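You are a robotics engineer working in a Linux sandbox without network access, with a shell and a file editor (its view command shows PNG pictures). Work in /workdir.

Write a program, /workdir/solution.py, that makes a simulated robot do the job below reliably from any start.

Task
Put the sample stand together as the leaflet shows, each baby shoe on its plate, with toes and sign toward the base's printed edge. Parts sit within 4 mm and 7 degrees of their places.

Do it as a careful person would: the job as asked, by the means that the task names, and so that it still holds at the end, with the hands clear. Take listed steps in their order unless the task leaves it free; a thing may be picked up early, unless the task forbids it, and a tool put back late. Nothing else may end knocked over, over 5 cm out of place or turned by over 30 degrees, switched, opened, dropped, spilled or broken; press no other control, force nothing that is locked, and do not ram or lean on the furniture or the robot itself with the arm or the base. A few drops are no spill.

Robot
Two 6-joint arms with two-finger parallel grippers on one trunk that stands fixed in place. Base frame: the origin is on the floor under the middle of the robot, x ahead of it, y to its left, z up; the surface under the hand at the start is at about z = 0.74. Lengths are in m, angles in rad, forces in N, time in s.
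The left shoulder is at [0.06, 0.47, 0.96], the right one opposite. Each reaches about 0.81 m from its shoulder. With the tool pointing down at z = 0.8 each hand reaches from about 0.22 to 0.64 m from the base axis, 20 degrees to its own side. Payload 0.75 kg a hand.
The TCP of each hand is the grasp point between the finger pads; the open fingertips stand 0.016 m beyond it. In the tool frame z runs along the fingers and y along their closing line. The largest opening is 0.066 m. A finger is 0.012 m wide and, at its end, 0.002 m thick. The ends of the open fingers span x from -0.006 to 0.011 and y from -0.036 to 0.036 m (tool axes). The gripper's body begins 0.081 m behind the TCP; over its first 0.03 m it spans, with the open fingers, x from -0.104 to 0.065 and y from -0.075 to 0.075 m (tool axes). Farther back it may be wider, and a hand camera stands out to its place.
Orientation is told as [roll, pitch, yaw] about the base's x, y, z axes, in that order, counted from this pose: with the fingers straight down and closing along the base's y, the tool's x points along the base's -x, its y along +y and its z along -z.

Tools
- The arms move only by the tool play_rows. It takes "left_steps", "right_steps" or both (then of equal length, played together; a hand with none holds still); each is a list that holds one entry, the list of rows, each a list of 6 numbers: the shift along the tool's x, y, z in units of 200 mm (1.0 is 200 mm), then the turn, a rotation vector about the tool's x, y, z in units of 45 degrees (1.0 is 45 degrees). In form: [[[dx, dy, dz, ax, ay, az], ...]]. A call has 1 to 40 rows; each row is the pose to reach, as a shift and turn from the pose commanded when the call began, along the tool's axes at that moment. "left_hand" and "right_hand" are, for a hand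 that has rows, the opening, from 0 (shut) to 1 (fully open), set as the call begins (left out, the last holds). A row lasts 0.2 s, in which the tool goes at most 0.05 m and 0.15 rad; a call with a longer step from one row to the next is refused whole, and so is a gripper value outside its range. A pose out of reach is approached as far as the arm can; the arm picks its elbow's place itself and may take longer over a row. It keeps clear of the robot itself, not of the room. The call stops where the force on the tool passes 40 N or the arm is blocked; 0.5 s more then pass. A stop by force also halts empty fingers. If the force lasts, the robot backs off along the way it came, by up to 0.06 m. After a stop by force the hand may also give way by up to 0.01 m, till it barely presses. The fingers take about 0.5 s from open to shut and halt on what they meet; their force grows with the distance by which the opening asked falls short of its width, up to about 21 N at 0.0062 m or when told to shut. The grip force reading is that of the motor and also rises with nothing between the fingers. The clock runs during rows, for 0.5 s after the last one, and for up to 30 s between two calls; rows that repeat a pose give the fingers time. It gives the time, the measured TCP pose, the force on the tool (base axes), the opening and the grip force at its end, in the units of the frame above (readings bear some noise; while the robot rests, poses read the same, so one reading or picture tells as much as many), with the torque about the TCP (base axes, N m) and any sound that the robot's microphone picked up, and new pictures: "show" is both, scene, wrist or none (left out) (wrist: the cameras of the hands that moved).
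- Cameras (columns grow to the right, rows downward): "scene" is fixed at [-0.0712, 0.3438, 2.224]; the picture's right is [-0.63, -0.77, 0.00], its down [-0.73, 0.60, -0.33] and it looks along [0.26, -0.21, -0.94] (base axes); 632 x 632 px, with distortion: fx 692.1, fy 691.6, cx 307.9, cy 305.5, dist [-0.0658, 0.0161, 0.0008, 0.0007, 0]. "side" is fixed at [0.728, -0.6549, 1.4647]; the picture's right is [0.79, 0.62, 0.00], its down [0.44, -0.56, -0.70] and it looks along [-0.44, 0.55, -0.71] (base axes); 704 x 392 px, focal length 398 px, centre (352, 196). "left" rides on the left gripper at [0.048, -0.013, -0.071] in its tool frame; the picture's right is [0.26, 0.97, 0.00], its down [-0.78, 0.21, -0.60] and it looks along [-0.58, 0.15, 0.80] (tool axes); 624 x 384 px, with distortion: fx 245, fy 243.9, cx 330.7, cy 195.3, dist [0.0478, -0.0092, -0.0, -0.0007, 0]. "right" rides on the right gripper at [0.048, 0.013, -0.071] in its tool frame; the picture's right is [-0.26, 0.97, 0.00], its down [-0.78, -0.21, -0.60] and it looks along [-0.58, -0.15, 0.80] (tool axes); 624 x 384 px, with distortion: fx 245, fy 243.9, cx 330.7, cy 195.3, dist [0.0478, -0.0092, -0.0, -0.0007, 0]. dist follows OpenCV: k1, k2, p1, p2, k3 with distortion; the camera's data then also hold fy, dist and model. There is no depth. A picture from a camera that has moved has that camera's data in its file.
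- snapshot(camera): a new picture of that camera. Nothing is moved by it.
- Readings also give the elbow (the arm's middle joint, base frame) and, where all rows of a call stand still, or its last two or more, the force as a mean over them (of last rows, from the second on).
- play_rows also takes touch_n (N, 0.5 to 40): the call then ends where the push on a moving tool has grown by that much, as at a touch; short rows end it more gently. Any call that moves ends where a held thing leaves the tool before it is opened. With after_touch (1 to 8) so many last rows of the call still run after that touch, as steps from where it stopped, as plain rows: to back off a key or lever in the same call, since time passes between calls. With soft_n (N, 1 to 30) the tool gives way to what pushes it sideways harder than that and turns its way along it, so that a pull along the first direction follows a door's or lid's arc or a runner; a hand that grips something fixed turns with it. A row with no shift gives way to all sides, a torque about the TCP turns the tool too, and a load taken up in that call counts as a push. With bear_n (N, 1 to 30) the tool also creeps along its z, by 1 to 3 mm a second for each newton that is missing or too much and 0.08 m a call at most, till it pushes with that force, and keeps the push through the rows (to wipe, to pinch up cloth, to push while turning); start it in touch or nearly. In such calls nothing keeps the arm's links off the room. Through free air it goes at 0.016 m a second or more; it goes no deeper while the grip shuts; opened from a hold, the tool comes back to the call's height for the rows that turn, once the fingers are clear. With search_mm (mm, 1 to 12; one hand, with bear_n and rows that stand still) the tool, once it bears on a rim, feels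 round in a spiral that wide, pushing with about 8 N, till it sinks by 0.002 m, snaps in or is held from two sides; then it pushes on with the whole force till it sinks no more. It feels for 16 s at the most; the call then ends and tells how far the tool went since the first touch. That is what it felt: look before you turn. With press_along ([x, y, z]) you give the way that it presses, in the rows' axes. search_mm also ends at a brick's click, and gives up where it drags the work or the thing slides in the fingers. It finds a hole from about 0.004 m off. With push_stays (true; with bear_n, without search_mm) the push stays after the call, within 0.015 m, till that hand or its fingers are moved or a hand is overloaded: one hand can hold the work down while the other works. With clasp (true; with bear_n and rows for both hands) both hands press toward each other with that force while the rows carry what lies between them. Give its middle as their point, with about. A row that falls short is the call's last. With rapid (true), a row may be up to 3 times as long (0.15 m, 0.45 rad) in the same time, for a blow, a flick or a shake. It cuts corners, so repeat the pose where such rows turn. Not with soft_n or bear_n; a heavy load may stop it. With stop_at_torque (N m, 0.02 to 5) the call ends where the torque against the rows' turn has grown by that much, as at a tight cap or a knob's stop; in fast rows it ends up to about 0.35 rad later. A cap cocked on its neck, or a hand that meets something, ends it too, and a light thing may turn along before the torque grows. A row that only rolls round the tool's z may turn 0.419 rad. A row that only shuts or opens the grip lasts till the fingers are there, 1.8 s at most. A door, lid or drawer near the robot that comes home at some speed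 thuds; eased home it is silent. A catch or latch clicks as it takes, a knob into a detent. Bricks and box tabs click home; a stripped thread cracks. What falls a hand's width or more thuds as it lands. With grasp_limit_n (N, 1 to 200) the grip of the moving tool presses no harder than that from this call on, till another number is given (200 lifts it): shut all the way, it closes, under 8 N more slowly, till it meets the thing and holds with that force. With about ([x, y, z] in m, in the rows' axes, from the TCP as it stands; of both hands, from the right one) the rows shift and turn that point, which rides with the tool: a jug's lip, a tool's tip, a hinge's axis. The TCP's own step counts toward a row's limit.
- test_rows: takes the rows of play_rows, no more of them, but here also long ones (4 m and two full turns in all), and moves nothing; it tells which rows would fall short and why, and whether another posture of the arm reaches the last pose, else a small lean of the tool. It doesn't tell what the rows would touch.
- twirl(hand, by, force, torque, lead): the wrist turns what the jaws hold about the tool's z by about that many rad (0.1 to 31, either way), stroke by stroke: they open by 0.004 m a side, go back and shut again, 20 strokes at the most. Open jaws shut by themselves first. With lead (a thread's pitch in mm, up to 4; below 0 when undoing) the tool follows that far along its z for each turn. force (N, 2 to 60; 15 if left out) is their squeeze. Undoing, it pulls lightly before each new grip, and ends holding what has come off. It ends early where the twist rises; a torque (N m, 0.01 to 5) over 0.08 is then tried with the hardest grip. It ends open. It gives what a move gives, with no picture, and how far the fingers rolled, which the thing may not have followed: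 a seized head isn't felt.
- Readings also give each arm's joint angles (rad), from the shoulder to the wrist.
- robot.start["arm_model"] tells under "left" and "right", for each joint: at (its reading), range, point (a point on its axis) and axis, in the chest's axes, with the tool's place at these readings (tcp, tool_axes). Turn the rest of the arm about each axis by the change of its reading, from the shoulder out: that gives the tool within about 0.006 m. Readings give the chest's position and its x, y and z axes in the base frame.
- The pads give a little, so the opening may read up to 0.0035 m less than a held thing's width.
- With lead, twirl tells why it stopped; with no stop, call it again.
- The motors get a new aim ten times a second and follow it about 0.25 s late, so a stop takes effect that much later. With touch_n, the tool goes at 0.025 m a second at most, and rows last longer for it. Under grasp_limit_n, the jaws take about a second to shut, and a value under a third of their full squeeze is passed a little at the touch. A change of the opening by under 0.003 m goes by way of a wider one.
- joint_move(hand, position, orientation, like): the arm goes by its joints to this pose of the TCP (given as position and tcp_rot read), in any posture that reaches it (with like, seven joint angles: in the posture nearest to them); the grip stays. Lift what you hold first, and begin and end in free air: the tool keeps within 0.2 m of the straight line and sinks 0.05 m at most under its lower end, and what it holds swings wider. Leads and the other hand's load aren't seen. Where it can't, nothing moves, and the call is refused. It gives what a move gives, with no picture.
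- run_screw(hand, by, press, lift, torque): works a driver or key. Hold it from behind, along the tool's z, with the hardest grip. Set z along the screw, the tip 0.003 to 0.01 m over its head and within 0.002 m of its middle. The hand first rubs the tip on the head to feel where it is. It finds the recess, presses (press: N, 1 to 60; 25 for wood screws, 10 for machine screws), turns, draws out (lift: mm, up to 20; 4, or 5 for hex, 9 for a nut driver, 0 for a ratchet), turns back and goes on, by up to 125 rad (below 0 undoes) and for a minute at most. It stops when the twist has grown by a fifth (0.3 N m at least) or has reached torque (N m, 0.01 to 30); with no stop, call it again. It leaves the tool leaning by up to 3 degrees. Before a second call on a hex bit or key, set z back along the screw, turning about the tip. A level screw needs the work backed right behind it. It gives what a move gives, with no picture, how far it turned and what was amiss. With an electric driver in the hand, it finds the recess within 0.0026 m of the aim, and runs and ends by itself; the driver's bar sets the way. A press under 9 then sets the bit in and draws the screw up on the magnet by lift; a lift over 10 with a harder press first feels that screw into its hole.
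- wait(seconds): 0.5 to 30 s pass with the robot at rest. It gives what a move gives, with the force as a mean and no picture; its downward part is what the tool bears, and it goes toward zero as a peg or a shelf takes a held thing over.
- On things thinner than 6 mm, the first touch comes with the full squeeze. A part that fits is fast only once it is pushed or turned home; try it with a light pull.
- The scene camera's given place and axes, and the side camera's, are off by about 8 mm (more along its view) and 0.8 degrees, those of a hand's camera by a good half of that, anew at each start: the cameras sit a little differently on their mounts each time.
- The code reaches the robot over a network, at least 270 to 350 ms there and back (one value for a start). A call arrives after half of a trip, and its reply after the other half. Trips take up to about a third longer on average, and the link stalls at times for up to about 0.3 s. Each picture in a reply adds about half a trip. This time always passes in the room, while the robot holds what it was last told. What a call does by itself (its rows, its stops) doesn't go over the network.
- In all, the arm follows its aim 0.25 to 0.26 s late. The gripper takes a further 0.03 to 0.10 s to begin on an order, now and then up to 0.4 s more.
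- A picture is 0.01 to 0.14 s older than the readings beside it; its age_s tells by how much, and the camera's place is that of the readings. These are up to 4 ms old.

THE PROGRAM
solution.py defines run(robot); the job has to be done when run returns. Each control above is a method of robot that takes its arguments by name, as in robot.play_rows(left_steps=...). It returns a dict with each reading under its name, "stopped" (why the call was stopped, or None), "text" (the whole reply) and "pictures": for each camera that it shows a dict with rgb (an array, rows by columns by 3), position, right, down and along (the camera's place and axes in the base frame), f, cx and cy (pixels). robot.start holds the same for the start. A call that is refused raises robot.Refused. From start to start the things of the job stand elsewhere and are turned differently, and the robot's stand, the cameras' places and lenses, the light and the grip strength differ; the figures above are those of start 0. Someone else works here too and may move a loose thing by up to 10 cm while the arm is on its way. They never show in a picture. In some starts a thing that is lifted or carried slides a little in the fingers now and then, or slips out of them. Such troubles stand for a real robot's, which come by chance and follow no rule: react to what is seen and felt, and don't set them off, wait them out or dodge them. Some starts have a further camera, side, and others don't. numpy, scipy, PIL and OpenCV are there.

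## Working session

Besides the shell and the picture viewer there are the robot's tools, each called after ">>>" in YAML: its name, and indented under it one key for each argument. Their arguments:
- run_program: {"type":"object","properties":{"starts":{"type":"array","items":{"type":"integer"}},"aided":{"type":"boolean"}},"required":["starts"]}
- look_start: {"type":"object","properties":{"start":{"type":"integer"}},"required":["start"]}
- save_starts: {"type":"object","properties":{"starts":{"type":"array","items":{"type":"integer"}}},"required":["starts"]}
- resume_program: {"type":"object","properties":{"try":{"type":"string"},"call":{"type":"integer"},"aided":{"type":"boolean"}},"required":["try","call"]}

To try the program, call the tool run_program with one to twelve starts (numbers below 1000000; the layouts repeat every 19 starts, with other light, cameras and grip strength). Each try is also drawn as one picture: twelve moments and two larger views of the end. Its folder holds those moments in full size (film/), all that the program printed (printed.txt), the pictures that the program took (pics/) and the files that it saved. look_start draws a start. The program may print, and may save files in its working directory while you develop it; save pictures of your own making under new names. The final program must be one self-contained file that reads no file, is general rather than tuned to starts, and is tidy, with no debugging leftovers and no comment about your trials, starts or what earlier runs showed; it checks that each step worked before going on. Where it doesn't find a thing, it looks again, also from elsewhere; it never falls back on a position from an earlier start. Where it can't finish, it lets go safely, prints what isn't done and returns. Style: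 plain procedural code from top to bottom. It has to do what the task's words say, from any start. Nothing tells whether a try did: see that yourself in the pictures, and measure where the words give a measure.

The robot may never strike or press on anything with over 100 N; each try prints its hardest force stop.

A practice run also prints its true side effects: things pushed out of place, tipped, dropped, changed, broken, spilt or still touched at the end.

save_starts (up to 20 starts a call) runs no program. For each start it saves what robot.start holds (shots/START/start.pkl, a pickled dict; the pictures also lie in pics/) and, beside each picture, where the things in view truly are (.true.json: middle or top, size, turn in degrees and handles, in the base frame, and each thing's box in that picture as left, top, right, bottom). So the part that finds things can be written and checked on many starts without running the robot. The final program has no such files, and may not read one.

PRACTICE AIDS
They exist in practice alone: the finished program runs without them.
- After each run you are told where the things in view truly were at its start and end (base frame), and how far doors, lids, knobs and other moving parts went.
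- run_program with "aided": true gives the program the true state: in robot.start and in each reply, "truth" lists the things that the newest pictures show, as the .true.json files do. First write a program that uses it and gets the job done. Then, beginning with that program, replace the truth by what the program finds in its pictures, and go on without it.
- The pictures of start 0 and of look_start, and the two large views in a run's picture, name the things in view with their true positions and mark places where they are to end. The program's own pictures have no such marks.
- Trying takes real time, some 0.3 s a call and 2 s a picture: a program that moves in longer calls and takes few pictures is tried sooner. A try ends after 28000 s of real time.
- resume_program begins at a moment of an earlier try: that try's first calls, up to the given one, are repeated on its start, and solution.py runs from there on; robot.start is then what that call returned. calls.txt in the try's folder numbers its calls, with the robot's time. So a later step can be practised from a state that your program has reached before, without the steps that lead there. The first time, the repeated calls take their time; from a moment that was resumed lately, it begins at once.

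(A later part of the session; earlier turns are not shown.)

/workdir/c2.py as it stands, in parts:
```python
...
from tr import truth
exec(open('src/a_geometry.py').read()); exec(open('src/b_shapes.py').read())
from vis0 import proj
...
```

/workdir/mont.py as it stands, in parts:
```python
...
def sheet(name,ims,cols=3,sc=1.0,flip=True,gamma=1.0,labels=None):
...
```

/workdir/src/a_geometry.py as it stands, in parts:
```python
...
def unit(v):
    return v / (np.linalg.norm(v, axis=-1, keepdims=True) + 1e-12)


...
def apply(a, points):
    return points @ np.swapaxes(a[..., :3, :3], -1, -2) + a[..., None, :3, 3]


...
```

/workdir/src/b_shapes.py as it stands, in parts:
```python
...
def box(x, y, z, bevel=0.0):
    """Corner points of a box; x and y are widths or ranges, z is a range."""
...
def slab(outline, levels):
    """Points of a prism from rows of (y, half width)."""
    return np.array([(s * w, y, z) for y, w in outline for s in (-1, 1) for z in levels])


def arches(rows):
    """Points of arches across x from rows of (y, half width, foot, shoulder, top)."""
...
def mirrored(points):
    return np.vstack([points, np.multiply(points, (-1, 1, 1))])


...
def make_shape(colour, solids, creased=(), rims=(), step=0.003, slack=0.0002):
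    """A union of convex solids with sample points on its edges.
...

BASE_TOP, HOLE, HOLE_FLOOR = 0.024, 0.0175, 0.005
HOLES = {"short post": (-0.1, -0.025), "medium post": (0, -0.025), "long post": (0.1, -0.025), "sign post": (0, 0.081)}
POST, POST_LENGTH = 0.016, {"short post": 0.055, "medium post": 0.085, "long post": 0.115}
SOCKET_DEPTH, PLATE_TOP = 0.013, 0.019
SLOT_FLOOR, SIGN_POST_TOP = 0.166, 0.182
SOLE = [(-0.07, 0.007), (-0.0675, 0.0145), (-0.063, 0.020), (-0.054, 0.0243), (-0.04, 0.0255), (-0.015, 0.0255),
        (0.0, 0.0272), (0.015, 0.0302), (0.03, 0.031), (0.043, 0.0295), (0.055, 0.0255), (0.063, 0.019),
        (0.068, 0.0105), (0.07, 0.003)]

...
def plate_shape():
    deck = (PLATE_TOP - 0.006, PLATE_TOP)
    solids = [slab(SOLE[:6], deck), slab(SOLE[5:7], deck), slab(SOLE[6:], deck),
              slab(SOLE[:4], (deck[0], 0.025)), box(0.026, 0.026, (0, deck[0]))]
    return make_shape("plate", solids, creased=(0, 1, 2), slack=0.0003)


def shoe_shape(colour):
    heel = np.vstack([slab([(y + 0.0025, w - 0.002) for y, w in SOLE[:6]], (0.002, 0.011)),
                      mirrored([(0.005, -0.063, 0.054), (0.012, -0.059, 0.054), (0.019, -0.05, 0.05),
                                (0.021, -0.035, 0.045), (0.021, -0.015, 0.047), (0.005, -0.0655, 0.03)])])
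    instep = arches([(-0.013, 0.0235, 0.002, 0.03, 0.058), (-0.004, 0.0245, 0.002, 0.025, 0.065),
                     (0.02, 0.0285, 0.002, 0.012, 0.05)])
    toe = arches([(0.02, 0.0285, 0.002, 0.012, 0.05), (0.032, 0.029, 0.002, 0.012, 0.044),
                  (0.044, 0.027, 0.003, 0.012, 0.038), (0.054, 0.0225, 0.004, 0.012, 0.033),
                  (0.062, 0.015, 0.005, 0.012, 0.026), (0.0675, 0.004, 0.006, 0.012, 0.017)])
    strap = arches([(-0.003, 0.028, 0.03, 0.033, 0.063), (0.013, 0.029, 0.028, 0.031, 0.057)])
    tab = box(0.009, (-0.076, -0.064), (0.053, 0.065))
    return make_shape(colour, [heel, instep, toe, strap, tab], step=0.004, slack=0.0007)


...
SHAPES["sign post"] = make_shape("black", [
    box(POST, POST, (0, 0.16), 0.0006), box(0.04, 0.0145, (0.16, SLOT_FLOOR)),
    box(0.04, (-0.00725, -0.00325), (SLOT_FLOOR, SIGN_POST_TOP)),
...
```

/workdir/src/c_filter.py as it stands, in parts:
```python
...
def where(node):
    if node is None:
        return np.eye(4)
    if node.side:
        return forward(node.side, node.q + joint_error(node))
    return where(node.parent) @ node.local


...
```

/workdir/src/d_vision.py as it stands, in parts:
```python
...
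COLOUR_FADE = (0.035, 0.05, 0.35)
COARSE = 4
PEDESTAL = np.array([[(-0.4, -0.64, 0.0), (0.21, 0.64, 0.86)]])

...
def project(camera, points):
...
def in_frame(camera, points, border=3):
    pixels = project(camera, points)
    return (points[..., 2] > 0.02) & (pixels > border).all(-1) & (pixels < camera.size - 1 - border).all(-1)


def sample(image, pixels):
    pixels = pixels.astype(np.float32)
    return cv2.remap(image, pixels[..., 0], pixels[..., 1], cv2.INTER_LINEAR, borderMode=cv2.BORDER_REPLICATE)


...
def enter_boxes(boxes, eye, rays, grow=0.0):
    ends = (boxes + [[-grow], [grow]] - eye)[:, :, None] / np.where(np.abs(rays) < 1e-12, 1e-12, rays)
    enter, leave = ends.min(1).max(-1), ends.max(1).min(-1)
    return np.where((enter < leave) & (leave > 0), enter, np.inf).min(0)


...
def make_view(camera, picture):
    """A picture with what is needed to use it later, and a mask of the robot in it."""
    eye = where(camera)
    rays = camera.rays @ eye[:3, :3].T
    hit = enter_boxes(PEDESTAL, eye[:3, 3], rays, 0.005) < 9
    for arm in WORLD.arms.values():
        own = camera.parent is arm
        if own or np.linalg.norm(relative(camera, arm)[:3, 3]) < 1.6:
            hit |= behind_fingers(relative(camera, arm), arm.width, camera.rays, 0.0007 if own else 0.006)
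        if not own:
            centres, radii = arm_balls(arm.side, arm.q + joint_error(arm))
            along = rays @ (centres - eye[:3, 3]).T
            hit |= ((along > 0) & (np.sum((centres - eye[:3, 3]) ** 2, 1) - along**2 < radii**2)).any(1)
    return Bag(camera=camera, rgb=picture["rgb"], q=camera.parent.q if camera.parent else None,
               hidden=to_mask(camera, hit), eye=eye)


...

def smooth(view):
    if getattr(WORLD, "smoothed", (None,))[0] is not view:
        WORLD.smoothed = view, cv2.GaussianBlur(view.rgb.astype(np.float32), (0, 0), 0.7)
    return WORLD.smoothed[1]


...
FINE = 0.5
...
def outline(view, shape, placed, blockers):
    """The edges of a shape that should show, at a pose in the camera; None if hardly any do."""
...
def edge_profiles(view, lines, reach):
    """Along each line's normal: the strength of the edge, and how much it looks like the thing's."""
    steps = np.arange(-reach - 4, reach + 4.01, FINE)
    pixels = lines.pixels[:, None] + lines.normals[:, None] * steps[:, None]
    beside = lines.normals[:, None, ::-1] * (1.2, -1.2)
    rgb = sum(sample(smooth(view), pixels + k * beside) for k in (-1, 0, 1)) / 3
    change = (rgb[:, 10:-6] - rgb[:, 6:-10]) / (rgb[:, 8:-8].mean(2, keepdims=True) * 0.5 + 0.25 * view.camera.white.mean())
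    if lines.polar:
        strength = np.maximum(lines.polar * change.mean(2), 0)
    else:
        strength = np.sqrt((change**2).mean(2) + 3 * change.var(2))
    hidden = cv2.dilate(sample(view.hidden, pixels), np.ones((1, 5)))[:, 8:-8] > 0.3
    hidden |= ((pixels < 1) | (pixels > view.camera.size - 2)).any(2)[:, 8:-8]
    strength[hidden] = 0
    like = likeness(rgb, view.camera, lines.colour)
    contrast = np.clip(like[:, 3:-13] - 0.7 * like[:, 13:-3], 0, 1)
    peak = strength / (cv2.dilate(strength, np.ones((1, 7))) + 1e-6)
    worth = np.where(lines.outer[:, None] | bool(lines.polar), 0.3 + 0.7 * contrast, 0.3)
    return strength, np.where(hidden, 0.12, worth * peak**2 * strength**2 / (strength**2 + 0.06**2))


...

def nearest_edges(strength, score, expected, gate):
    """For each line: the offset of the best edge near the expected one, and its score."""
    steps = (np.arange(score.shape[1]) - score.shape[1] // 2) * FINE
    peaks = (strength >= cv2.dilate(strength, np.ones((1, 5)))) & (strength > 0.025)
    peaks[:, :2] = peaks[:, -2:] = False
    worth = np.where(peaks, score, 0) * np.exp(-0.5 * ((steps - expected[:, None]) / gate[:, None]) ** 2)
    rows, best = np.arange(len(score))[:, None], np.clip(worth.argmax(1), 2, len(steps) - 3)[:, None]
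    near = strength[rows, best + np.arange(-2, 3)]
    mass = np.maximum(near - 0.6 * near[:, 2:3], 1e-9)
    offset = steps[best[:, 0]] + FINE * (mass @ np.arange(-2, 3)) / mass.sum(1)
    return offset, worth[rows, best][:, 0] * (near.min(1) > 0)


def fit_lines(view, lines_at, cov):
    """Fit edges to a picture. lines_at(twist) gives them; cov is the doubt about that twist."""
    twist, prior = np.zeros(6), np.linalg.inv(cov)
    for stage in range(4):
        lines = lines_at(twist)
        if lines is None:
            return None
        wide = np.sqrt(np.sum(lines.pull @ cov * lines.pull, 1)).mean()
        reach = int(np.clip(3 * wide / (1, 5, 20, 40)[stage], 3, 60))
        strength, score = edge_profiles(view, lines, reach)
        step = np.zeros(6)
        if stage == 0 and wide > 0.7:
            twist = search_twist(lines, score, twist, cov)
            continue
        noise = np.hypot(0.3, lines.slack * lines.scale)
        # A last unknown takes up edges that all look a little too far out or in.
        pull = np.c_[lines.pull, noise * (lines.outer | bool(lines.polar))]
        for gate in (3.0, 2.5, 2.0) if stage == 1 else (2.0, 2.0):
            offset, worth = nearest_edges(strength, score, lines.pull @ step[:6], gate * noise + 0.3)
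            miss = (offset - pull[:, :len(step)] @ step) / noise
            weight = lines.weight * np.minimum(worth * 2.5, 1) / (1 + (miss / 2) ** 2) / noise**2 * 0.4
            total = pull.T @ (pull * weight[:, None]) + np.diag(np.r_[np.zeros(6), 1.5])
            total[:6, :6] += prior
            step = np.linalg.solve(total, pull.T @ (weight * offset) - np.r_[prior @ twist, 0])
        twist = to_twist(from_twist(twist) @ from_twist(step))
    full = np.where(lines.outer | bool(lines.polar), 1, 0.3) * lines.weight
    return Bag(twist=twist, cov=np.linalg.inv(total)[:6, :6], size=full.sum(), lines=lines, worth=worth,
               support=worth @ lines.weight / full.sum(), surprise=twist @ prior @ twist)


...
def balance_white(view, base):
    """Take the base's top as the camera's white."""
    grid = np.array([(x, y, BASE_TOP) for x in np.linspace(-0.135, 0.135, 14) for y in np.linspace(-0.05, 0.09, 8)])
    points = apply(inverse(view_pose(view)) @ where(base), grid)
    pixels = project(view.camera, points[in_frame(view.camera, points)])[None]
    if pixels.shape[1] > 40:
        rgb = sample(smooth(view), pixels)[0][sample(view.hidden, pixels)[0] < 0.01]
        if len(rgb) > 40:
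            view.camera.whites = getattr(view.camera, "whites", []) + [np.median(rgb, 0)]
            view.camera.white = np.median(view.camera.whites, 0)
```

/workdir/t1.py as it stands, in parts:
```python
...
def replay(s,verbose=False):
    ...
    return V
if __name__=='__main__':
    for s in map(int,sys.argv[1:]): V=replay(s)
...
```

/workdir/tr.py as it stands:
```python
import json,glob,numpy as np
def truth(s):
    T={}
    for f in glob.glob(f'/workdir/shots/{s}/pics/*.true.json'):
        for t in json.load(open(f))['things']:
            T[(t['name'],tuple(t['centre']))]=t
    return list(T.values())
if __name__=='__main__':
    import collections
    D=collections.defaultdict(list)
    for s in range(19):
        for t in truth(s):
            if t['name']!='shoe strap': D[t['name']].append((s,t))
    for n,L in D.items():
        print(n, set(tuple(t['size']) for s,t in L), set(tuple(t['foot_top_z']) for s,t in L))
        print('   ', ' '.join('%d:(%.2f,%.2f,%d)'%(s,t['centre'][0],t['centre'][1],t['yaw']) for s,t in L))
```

View /workdir/v/a.png

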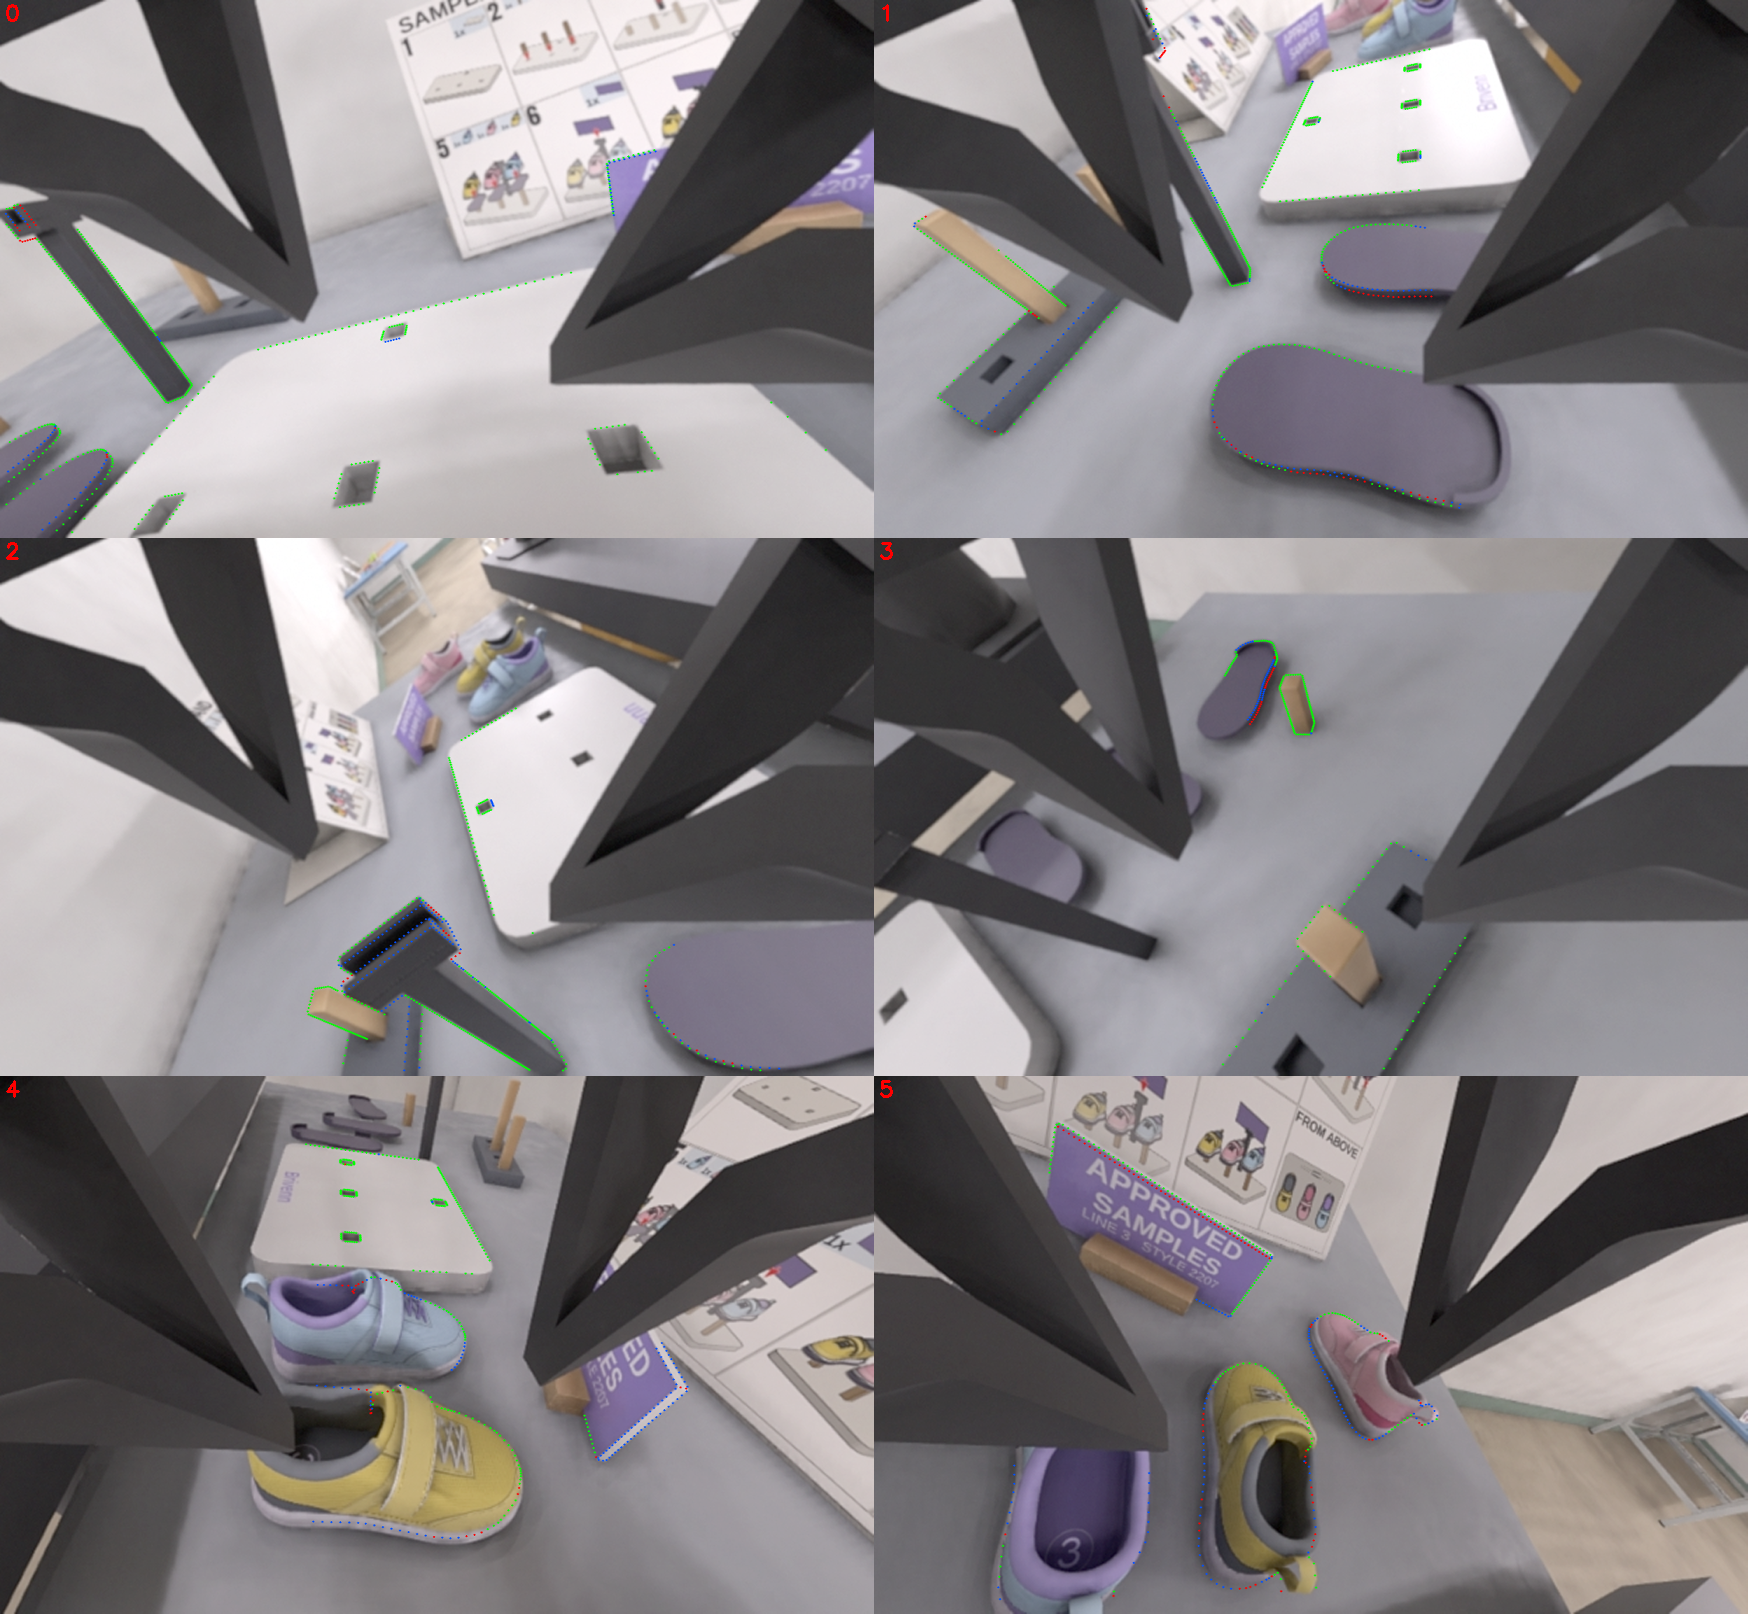

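```bash
cd /workdir; python - <<'E'
s=open('src/d_vision.py').read()
s=s.replace("(-0.4, -0.64, 0.0)","(-0.4, -0.64, TABLE)").replace("hit = enter_boxes(PEDESTAL, eye[:3, 3], rays, 0.005) < 9","hit = (enter_boxes(PEDESTAL, eye[:3, 3], rays, 0.005) < 9) & (camera.parent is None)")
open('src/d_vision.py','w').write(s)
E
cat > t2.py <<'E'
import io,contextlib
exec(open('t1.py').read().split("if __name__")[0])
from scipy.optimize import least_squares
def plate(p):
    out=list(zip([y for y,w in SOLE],p[:14])); deck=(p[14],p[15])
    return [slab(out[:6],deck),slab(out[5:7],deck),slab(out[6:],deck),slab([(y,w) for y,w in out[:4]],(deck[0],p[16])),box(p[17],p[17],(0,deck[0]))]
def signpost(p):
    return [box(p[0],p[0],(0,p[1]),p[6]),box(p[2],p[3],(p[1],p[4])),box(p[2],(-p[3]/2,-p[5]/2),(p[4],p[7])),box(p[2],(p[5]/2,p[3]/2),(p[4],p[7]))]
def shoe(p):
    a=p[:18].reshape(6,3); b=p[18:58].reshape(8,5); c=p[58:68].reshape(2,5); t=p[68:73]; m=p[73:]
    return [np.vstack([slab([(y+m[0],w-m[1]) for y,w in SOLE[:6]],(m[2],.011)),mirrored(a)]),arches(b[:3]),arches(b[2:]),arches(c),box(t[0],t[1:3],t[3:5])]
M={'plate':(plate,np.r_[[w for y,w in SOLE],.013,.019,.025,.026],(0,1,2),.003,.0003),
'sign post':(signpost,np.array([.016,.16,.04,.0145,.166,.0065,.0006,.182]),(2,3),.002,.0002),
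'shoe':(shoe,np.r_[np.ravel([(0.005, -0.063, 0.054), (0.012, -0.059, 0.054), (0.019, -0.05, 0.05),(0.021, -0.035, 0.045), (0.021, -0.015, 0.047), (0.005, -0.0655, 0.03)]),np.ravel([(-0.013, 0.0235, 0.002, 0.03, 0.058), (-0.004, 0.0245, 0.002, 0.025, 0.065),(0.02, 0.0285, 0.002, 0.012, 0.05), (0.032, 0.029, 0.002, 0.012, 0.044),(0.044, 0.027, 0.003, 0.012, 0.038), (0.054, 0.0225, 0.004, 0.012, 0.033),(0.062, 0.015, 0.005, 0.012, 0.026), (0.0675, 0.004, 0.006, 0.012, 0.017)]),np.ravel([(-0.003, 0.028, 0.03, 0.033, 0.063), (0.013, 0.029, 0.028, 0.031, 0.057)]),.009,-.076,-.064,.053,.065,.0025,.002,.002],(),.004,.0007)}
P={k:v[1].copy() for k,v in M.items()}
for it in range(3):
    C={k:[] for k in M}; holes=[]; sup={k:[] for k in M}
    for s in (0,14,16,24):
        with contextlib.redirect_stdout(io.StringIO()): V=replay(s)
        for v in V:
            for n,th in WORLD.things.items():
                k='plate' if 'plate' in n else 'shoe' if 'shoe' in n else n
                Xp=v.placed[n]
                if k not in M and k!='base' or np.linalg.norm(Xp[:3,3])>.3: continue
                L=outline(v,th.shape,Xp,[(t.shape.boxes,v.placed[m]) for m,t in WORLD.things.items() if m!=n])
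                if L is None: continue
                st,sc=edge_profiles(v,L,10); off,w=nearest_edges(st,sc,0*L.scale,L.scale*(.0015 if k=='shoe' else .001))
                N=unit(L.pull[:,3:]); d=off/L.scale
                if k=='base':
                    ok=w>.3; holes.append(np.c_[L.points,N,d][ok]); continue
                sup[k].append(w.mean())
                part=np.argmin([np.abs((L.points@pl[:,:3].T+pl[:,3]).max(1)) for pl in th.shape.planes],0)
                sil=np.array([(th.shape.solids[i]@nn).max()-nn@pp<1e-5 for i,nn,pp in zip(part,N,L.points)])
                ok=(w>.12)&sil; C[k].append(np.c_[part,N,(N*L.points).sum(1)+d,np.sqrt(w)][ok])
    for k,(f,p0,cr,step,slack) in M.items():
        c=np.vstack(C[k]); c=c[RANDOM.permutation(len(c))[:5000]]
        def res(p):
            r=np.zeros(len(c))
            for i,s in enumerate(f(p)): m=c[:,0]==i; r[m]=(c[m,1:4]@s.T).max(1)-c[m,4]
            return np.r_[r*c[:,5]/.0005,(p-p0)/.001]
        r=least_squares(res,P[k],x_scale=.001,loss='soft_l1',diff_step=1e-3,max_nfev=15); P[k]=r.x
        print(k,len(c),np.mean(sup[k]),np.percentile(np.abs(r.fun[:len(c)]/c[:,5])*.5,[50,80])*10)
        if it==2: print(np.round(r.x*1e3,1).tolist())
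        for n in SHAPES:
            if n.endswith(k): SHAPES[n]=make_shape(SHAPES[n].colour,f(r.x),creased=cr,step=step,slack=slack)
H=np.vstack(holes)
for n,(x,y) in HOLES.items():
    d=H[:,:2]-(x,y); o=[]
    for ax in(0,1):
        for sg in(-1,1):
            m=(np.abs(d[:,ax]-sg*HOLE/2)<1e-5)&(np.abs(d[:,1-ax])<.007); o.append(sg*HOLE/2+np.median(H[m,6]/H[m,3+ax]))
    print(n,np.round(np.array(o)*1e3,2).tolist())
for ax,w in((0,.15),(1,.105)):
    for sg in(-1,1): m=np.abs(H[:,ax]-sg*w)<1e-5; print((sg*w+np.median(H[m,6]/H[m,3+ax]))*1e3)
E
time python t2.py
```

```text
plate 5000 0.5204612556208414 [3.6 7. ]
sign post 3226 0.5686044652367844 [1.5 4. ]
shoe 5000 0.427981595116891 [ 6.9 13.2]
plate 5000 0.5421034060509835 [3.5 6.9]
sign post 3281 0.6490490764712867 [1.4 3.3]
shoe 5000 0.46131736986109106 [ 6.6 13.4]
plate 5000 0.547624071590769 [3.6 6.9]
[7.0, 14.3, 20.0, 24.1, 25.3, 25.0, 26.8, 29.7, 31.3, 29.4, 25.9, 19.4, 9.9, 2.1, 14.3, 18.8, 24.9, 23.2]
sign post 3268 0.6571995922448375 [1.4 3.2]
[14.8, 162.5, 39.0, 15.4, 169.4, 6.5, 0.0, 181.2]
shoe 5000 0.4839022308613246 [ 6.4 13.2]
[4.5, -62.8, 54.8, 14.3, -58.8, 52.0, 19.4, -48.8, 49.6, 21.4, -34.7, 44.9, 21.7, -14.0, 45.7, 5.0, -65.0, 30.0, -14.0, 22.3, 1.7, 31.8, 57.9, -3.3, 23.8, 1.8, 38.1, 64.7, 20.7, 26.4, 1.4, 28.7, 47.0, 31.9, 26.9, 2.4, 12.4, 42.5, 41.6, 25.1, 2.6, 20.8, 36.7, 55.1, 20.6, 8.7, 17.3, 30.2, 61.8, 13.1, 4.7, 17.8, 24.6, 65.8, 6.2, 6.2, 16.9, 19.1, -2.8, 26.9, 30.2, 40.1, 64.1, 12.1, 28.0, 30.4, 22.5, 59.6, 8.4, -74.9, -65.1, 53.8, 64.7, 3.0, 3.3, 0.3]
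short post [-8.06, 7.76, -8.11, 7.92]
medium post [-7.97, 7.97, -8.07, 7.87]
long post [-7.87, 8.19, -8.11, 7.98]
sign post [-7.96, 7.96, -6.66, 9.02]
-150.82488087842628
150.55827471994323
-105.41134738134578
105.64181242944244
real	2m44.416s
user	4m15.596s
sys	0m0.638s
```

```bash
cd /workdir; python - <<'E'
s=open('src/d_vision.py').read()
s=s.replace('''        WORLD.smoothed = view, cv2.GaussianBlur(view.rgb.astype(np.float32), (0, 0), 0.7)''','''        WORLD.smoothed = view, cv2.GaussianBlur(view.rgb.astype(np.float32) ** GAMMA, (0, 0), 0.7)''')
s=s.replace('''def smooth(view):
''','''def smooth(view):
    """The picture in linear light, where a blurred edge is steepest at its true place."""
''')
s=s.replace('''    rgb = sum(sample(smooth(view), pixels + k * beside) for k in (-1, 0, 1)) / 3
    change = (rgb[:, 10:-6] - rgb[:, 6:-10]) / (rgb[:, 8:-8].mean(2, keepdims=True) * 0.5 + 0.25 * view.camera.white.mean())
''','''    light = sum(sample(smooth(view), pixels + k * beside) for k in (-1, 0, 1)) / 3
    rgb = light ** (1 / GAMMA)
    change = (rgb[:, 10:-6] - rgb[:, 6:-10]) / (rgb[:, 8:-8].mean(2, keepdims=True) * 0.5 + 0.25 * view.camera.white.mean())
    slope = np.linalg.norm(light[:, 10:-6] - light[:, 6:-10], axis=2)
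''')
s=s.replace('''    return strength, np.where(hidden, 0.12, worth * peak**2 * strength**2 / (strength**2 + 0.06**2))''','''    return (strength, slope), np.where(hidden, 0.12, worth * peak**2 * strength**2 / (strength**2 + 0.06**2))''')
s=s.replace('''def nearest_edges(strength, score, expected, gate):
    """For each line: the offset of the best edge near the expected one, and its score."""
''','''def nearest_edges(edges, score, expected, gate):
    """For each line: the offset of the best edge near the expected one, and its score."""
    strength, slope = edges
''')
s=s.replace('''    rows, best = np.arange(len(score))[:, None], np.clip(worth.argmax(1), 2, len(steps) - 3)[:, None]
    near = strength[rows, best + np.arange(-2, 3)]
    mass = np.maximum(near - 0.6 * near[:, 2:3], 1e-9)
    offset = steps[best[:, 0]] + FINE * (mass @ np.arange(-2, 3)) / mass.sum(1)
    return offset, worth[rows, best][:, 0] * (near.min(1) > 0)''','''    rows, best = np.arange(len(score))[:, None], worth.argmax(1)[:, None]
    around = np.clip(best + np.arange(-4, 5), 0, len(steps) - 1)
    mass = np.maximum(slope[rows, around] - 0.6 * slope[rows, around[:, 2:7]].max(1, keepdims=True), 1e-9)
    mass *= np.array([0.3, 1, 1, 1, 1, 1, 1, 1, 0.3])
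    offset = np.sum(mass * steps[around], 1) / mass.sum(1)
    return offset, worth[rows, best][:, 0] * (strength[rows, around[:, 2:7]].min(1) > 0)''')
s=s.replace("strength, score = edge_profiles(view, lines, reach)","edges, score = edge_profiles(view, lines, reach)").replace("nearest_edges(strength, score, lines.pull","nearest_edges(edges, score, lines.pull")
s=s.replace("rgb = sample(smooth(view), pixels)[0][sample","rgb = sample(view.rgb, pixels)[0][sample").replace("COARSE = 4\n","COARSE, GAMMA = 4, 2.2\n").replace("[None]\n    if pixels.shape[1] > 40","[None]\n    if pixels.shape[1] > 40").replace("(1, 5, 20, 40)[stage], 3, 60)","(1, 5, 20, 40)[stage], 4, 60)")
open('src/d_vision.py','w').write(s)
s=open('src/b_shapes.py').read()
s=s.replace("0.024, 0.0175, 0.005","0.024, 0.0166, 0.005").replace("(0, 0.081)","(0, 0.082)")
s=s.replace('''SOLE = [(-0.07, 0.007), (-0.0675, 0.0145), (-0.063, 0.020), (-0.054, 0.0243), (-0.04, 0.0255), (-0.015, 0.0255),
        (0.0, 0.0272), (0.015, 0.0302), (0.03, 0.031), (0.043, 0.0295), (0.055, 0.0255), (0.063, 0.019),
        (0.068, 0.0105), (0.07, 0.003)]''','''SOLE = [(-0.07, 0.007), (-0.0675, 0.0143), (-0.063, 0.02), (-0.054, 0.0242), (-0.04, 0.0253), (-0.015, 0.025),
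        (0.0, 0.0268), (0.015, 0.0297), (0.03, 0.0312), (0.043, 0.0295), (0.055, 0.0258), (0.063, 0.0194),
        (0.068, 0.01), (0.07, 0.002)]''')
s=s.replace("SOCKET_DEPTH, PLATE_TOP = 0.013, 0.019","SOCKET_DEPTH, PLATE_TOP = 0.014, 0.019").replace("(PLATE_TOP - 0.006, PLATE_TOP)","(SOCKET_DEPTH, PLATE_TOP)").replace("box(0.026, 0.026,","box(0.024, 0.024,")
s=s.replace("SLOT_FLOOR, SIGN_POST_TOP = 0.166","SLOT_FLOOR, SIGN_POST_TOP = 0.168").replace("(0, 0.16), 0.0006), box(0.04, 0.0145, (0.16,","(0, 0.162), 0.0006), box(0.04, 0.016, (0.162,").replace("0.00725","0.008")
a=s.index("    heel = np.vstack"); b=s.index("    return make_shape(colour, [heel")
s=s[:a]+'''    heel = np.vstack([slab([(y + 0.003, w - 0.003) for y, w in SOLE[:6]], (0.001, 0.011)),
                      mirrored([(0.0045, -0.0628, 0.0548), (0.0143, -0.0588, 0.052), (0.0194, -0.0488, 0.0496),
                                (0.0214, -0.0347, 0.045), (0.0217, -0.014, 0.0457), (0.005, -0.065, 0.03)])])
    ball = (0.0207, 0.0267, 0.0015, 0.026, 0.0475)
    instep = arches([(-0.014, 0.0223, 0.0015, 0.032, 0.058), (-0.0033, 0.0238, 0.0015, 0.038, 0.0647), ball])
    toe = arches([ball, (0.032, 0.0272, 0.002, 0.016, 0.0425), (0.042, 0.0255, 0.0026, 0.019, 0.0367),
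                  (0.055, 0.0208, 0.006, 0.0173, 0.0302), (0.062, 0.0135, 0.006, 0.0175, 0.0246),
                  (0.0662, 0.006, 0.007, 0.0165, 0.019)])
    strap = arches([(-0.0028, 0.027, 0.03, 0.04, 0.0641), (0.0121, 0.028, 0.027, 0.028, 0.059)])
    tab = box(0.0084, (-0.0752, -0.065), (0.054, 0.0647))
'''+s[b:]
open('src/b_shapes.py','w').write(s)
s=open('t2.py').read()
s=s.replace("range(3):\n    C=","range(1):\n    C=").replace("if it==2:","if k!='shoe':").replace("for k,(f,p0,cr,step,slack) in M.items():","for k,(f,p0,cr,step,slack) in list(M.items())[:2]:").replace(".016,.16,.04,.0145,.166",".016,.162,.04,.016,.168").replace(".013,.019,.025,.026",".014,.019,.025,.024")
s+='''
print([np.mean(v) for v in sup.values()])
ims=[]
for v in V:
    Xp=v.placed['base']
    for n,(x,y) in HOLES.items():
        q=apply(Xp,np.array([[x,y,BASE_TOP]]))
        if in_frame(v.camera,q,30)[0] and sample(v.hidden,project(v.camera,q)[None])[0,0]==0:
            g=np.stack(np.meshgrid(np.linspace(-.015,.015,300)+x,np.linspace(-.015,.015,300)+y,[BASE_TOP]),-1).reshape(-1,3)
            uv=project(v.camera,apply(Xp,g)).reshape(300,300,2).astype(np.float32); im=cv2.remap(v.rgb,uv[...,0],uv[...,1],cv2.INTER_CUBIC)
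            for a in(70,230):
                for b in(70,230): cv2.circle(im,(a,b),2,(255,0,0),-1)
            ims.append((np.linalg.norm(q),im))
ims.sort(key=lambda a:a[0]); sheet('a',[i[1] for i in ims[:5]],5,1,False)
'''
open('t2.py','w').write(s)
E
time python t2.py
```

```text
plate 5000 0.5409556672336024 [3.7 7.3]
[6.3, 14.6, 20.1, 24.5, 25.3, 24.9, 26.8, 29.6, 31.3, 29.3, 25.9, 19.6, 9.9, 1.6, 14.3, 19.0, 25.0, 21.6]
sign post 3282 0.5393395121921424 [1.1 2.6]
[15.7, 162.4, 39.6, 15.8, 169.6, 6.7, 0.5, 181.7]
short post [-8.4, 8.46, -8.42, 8.43]
medium post [-8.45, 8.44, -8.42, 8.4]
long post [-8.52, 8.42, -8.47, 8.42]
sign post [-8.42, 8.51, -8.44, 8.39]
-149.87214415216246
149.76838998984397
-104.88337324298014
104.84016783278379
[np.float64(0.5409556672336024), np.float64(0.5393395121921424), np.float64(0.5078751773657355)]
real	0m55.065s
user	1m31.107s
sys	0m0.504s
```

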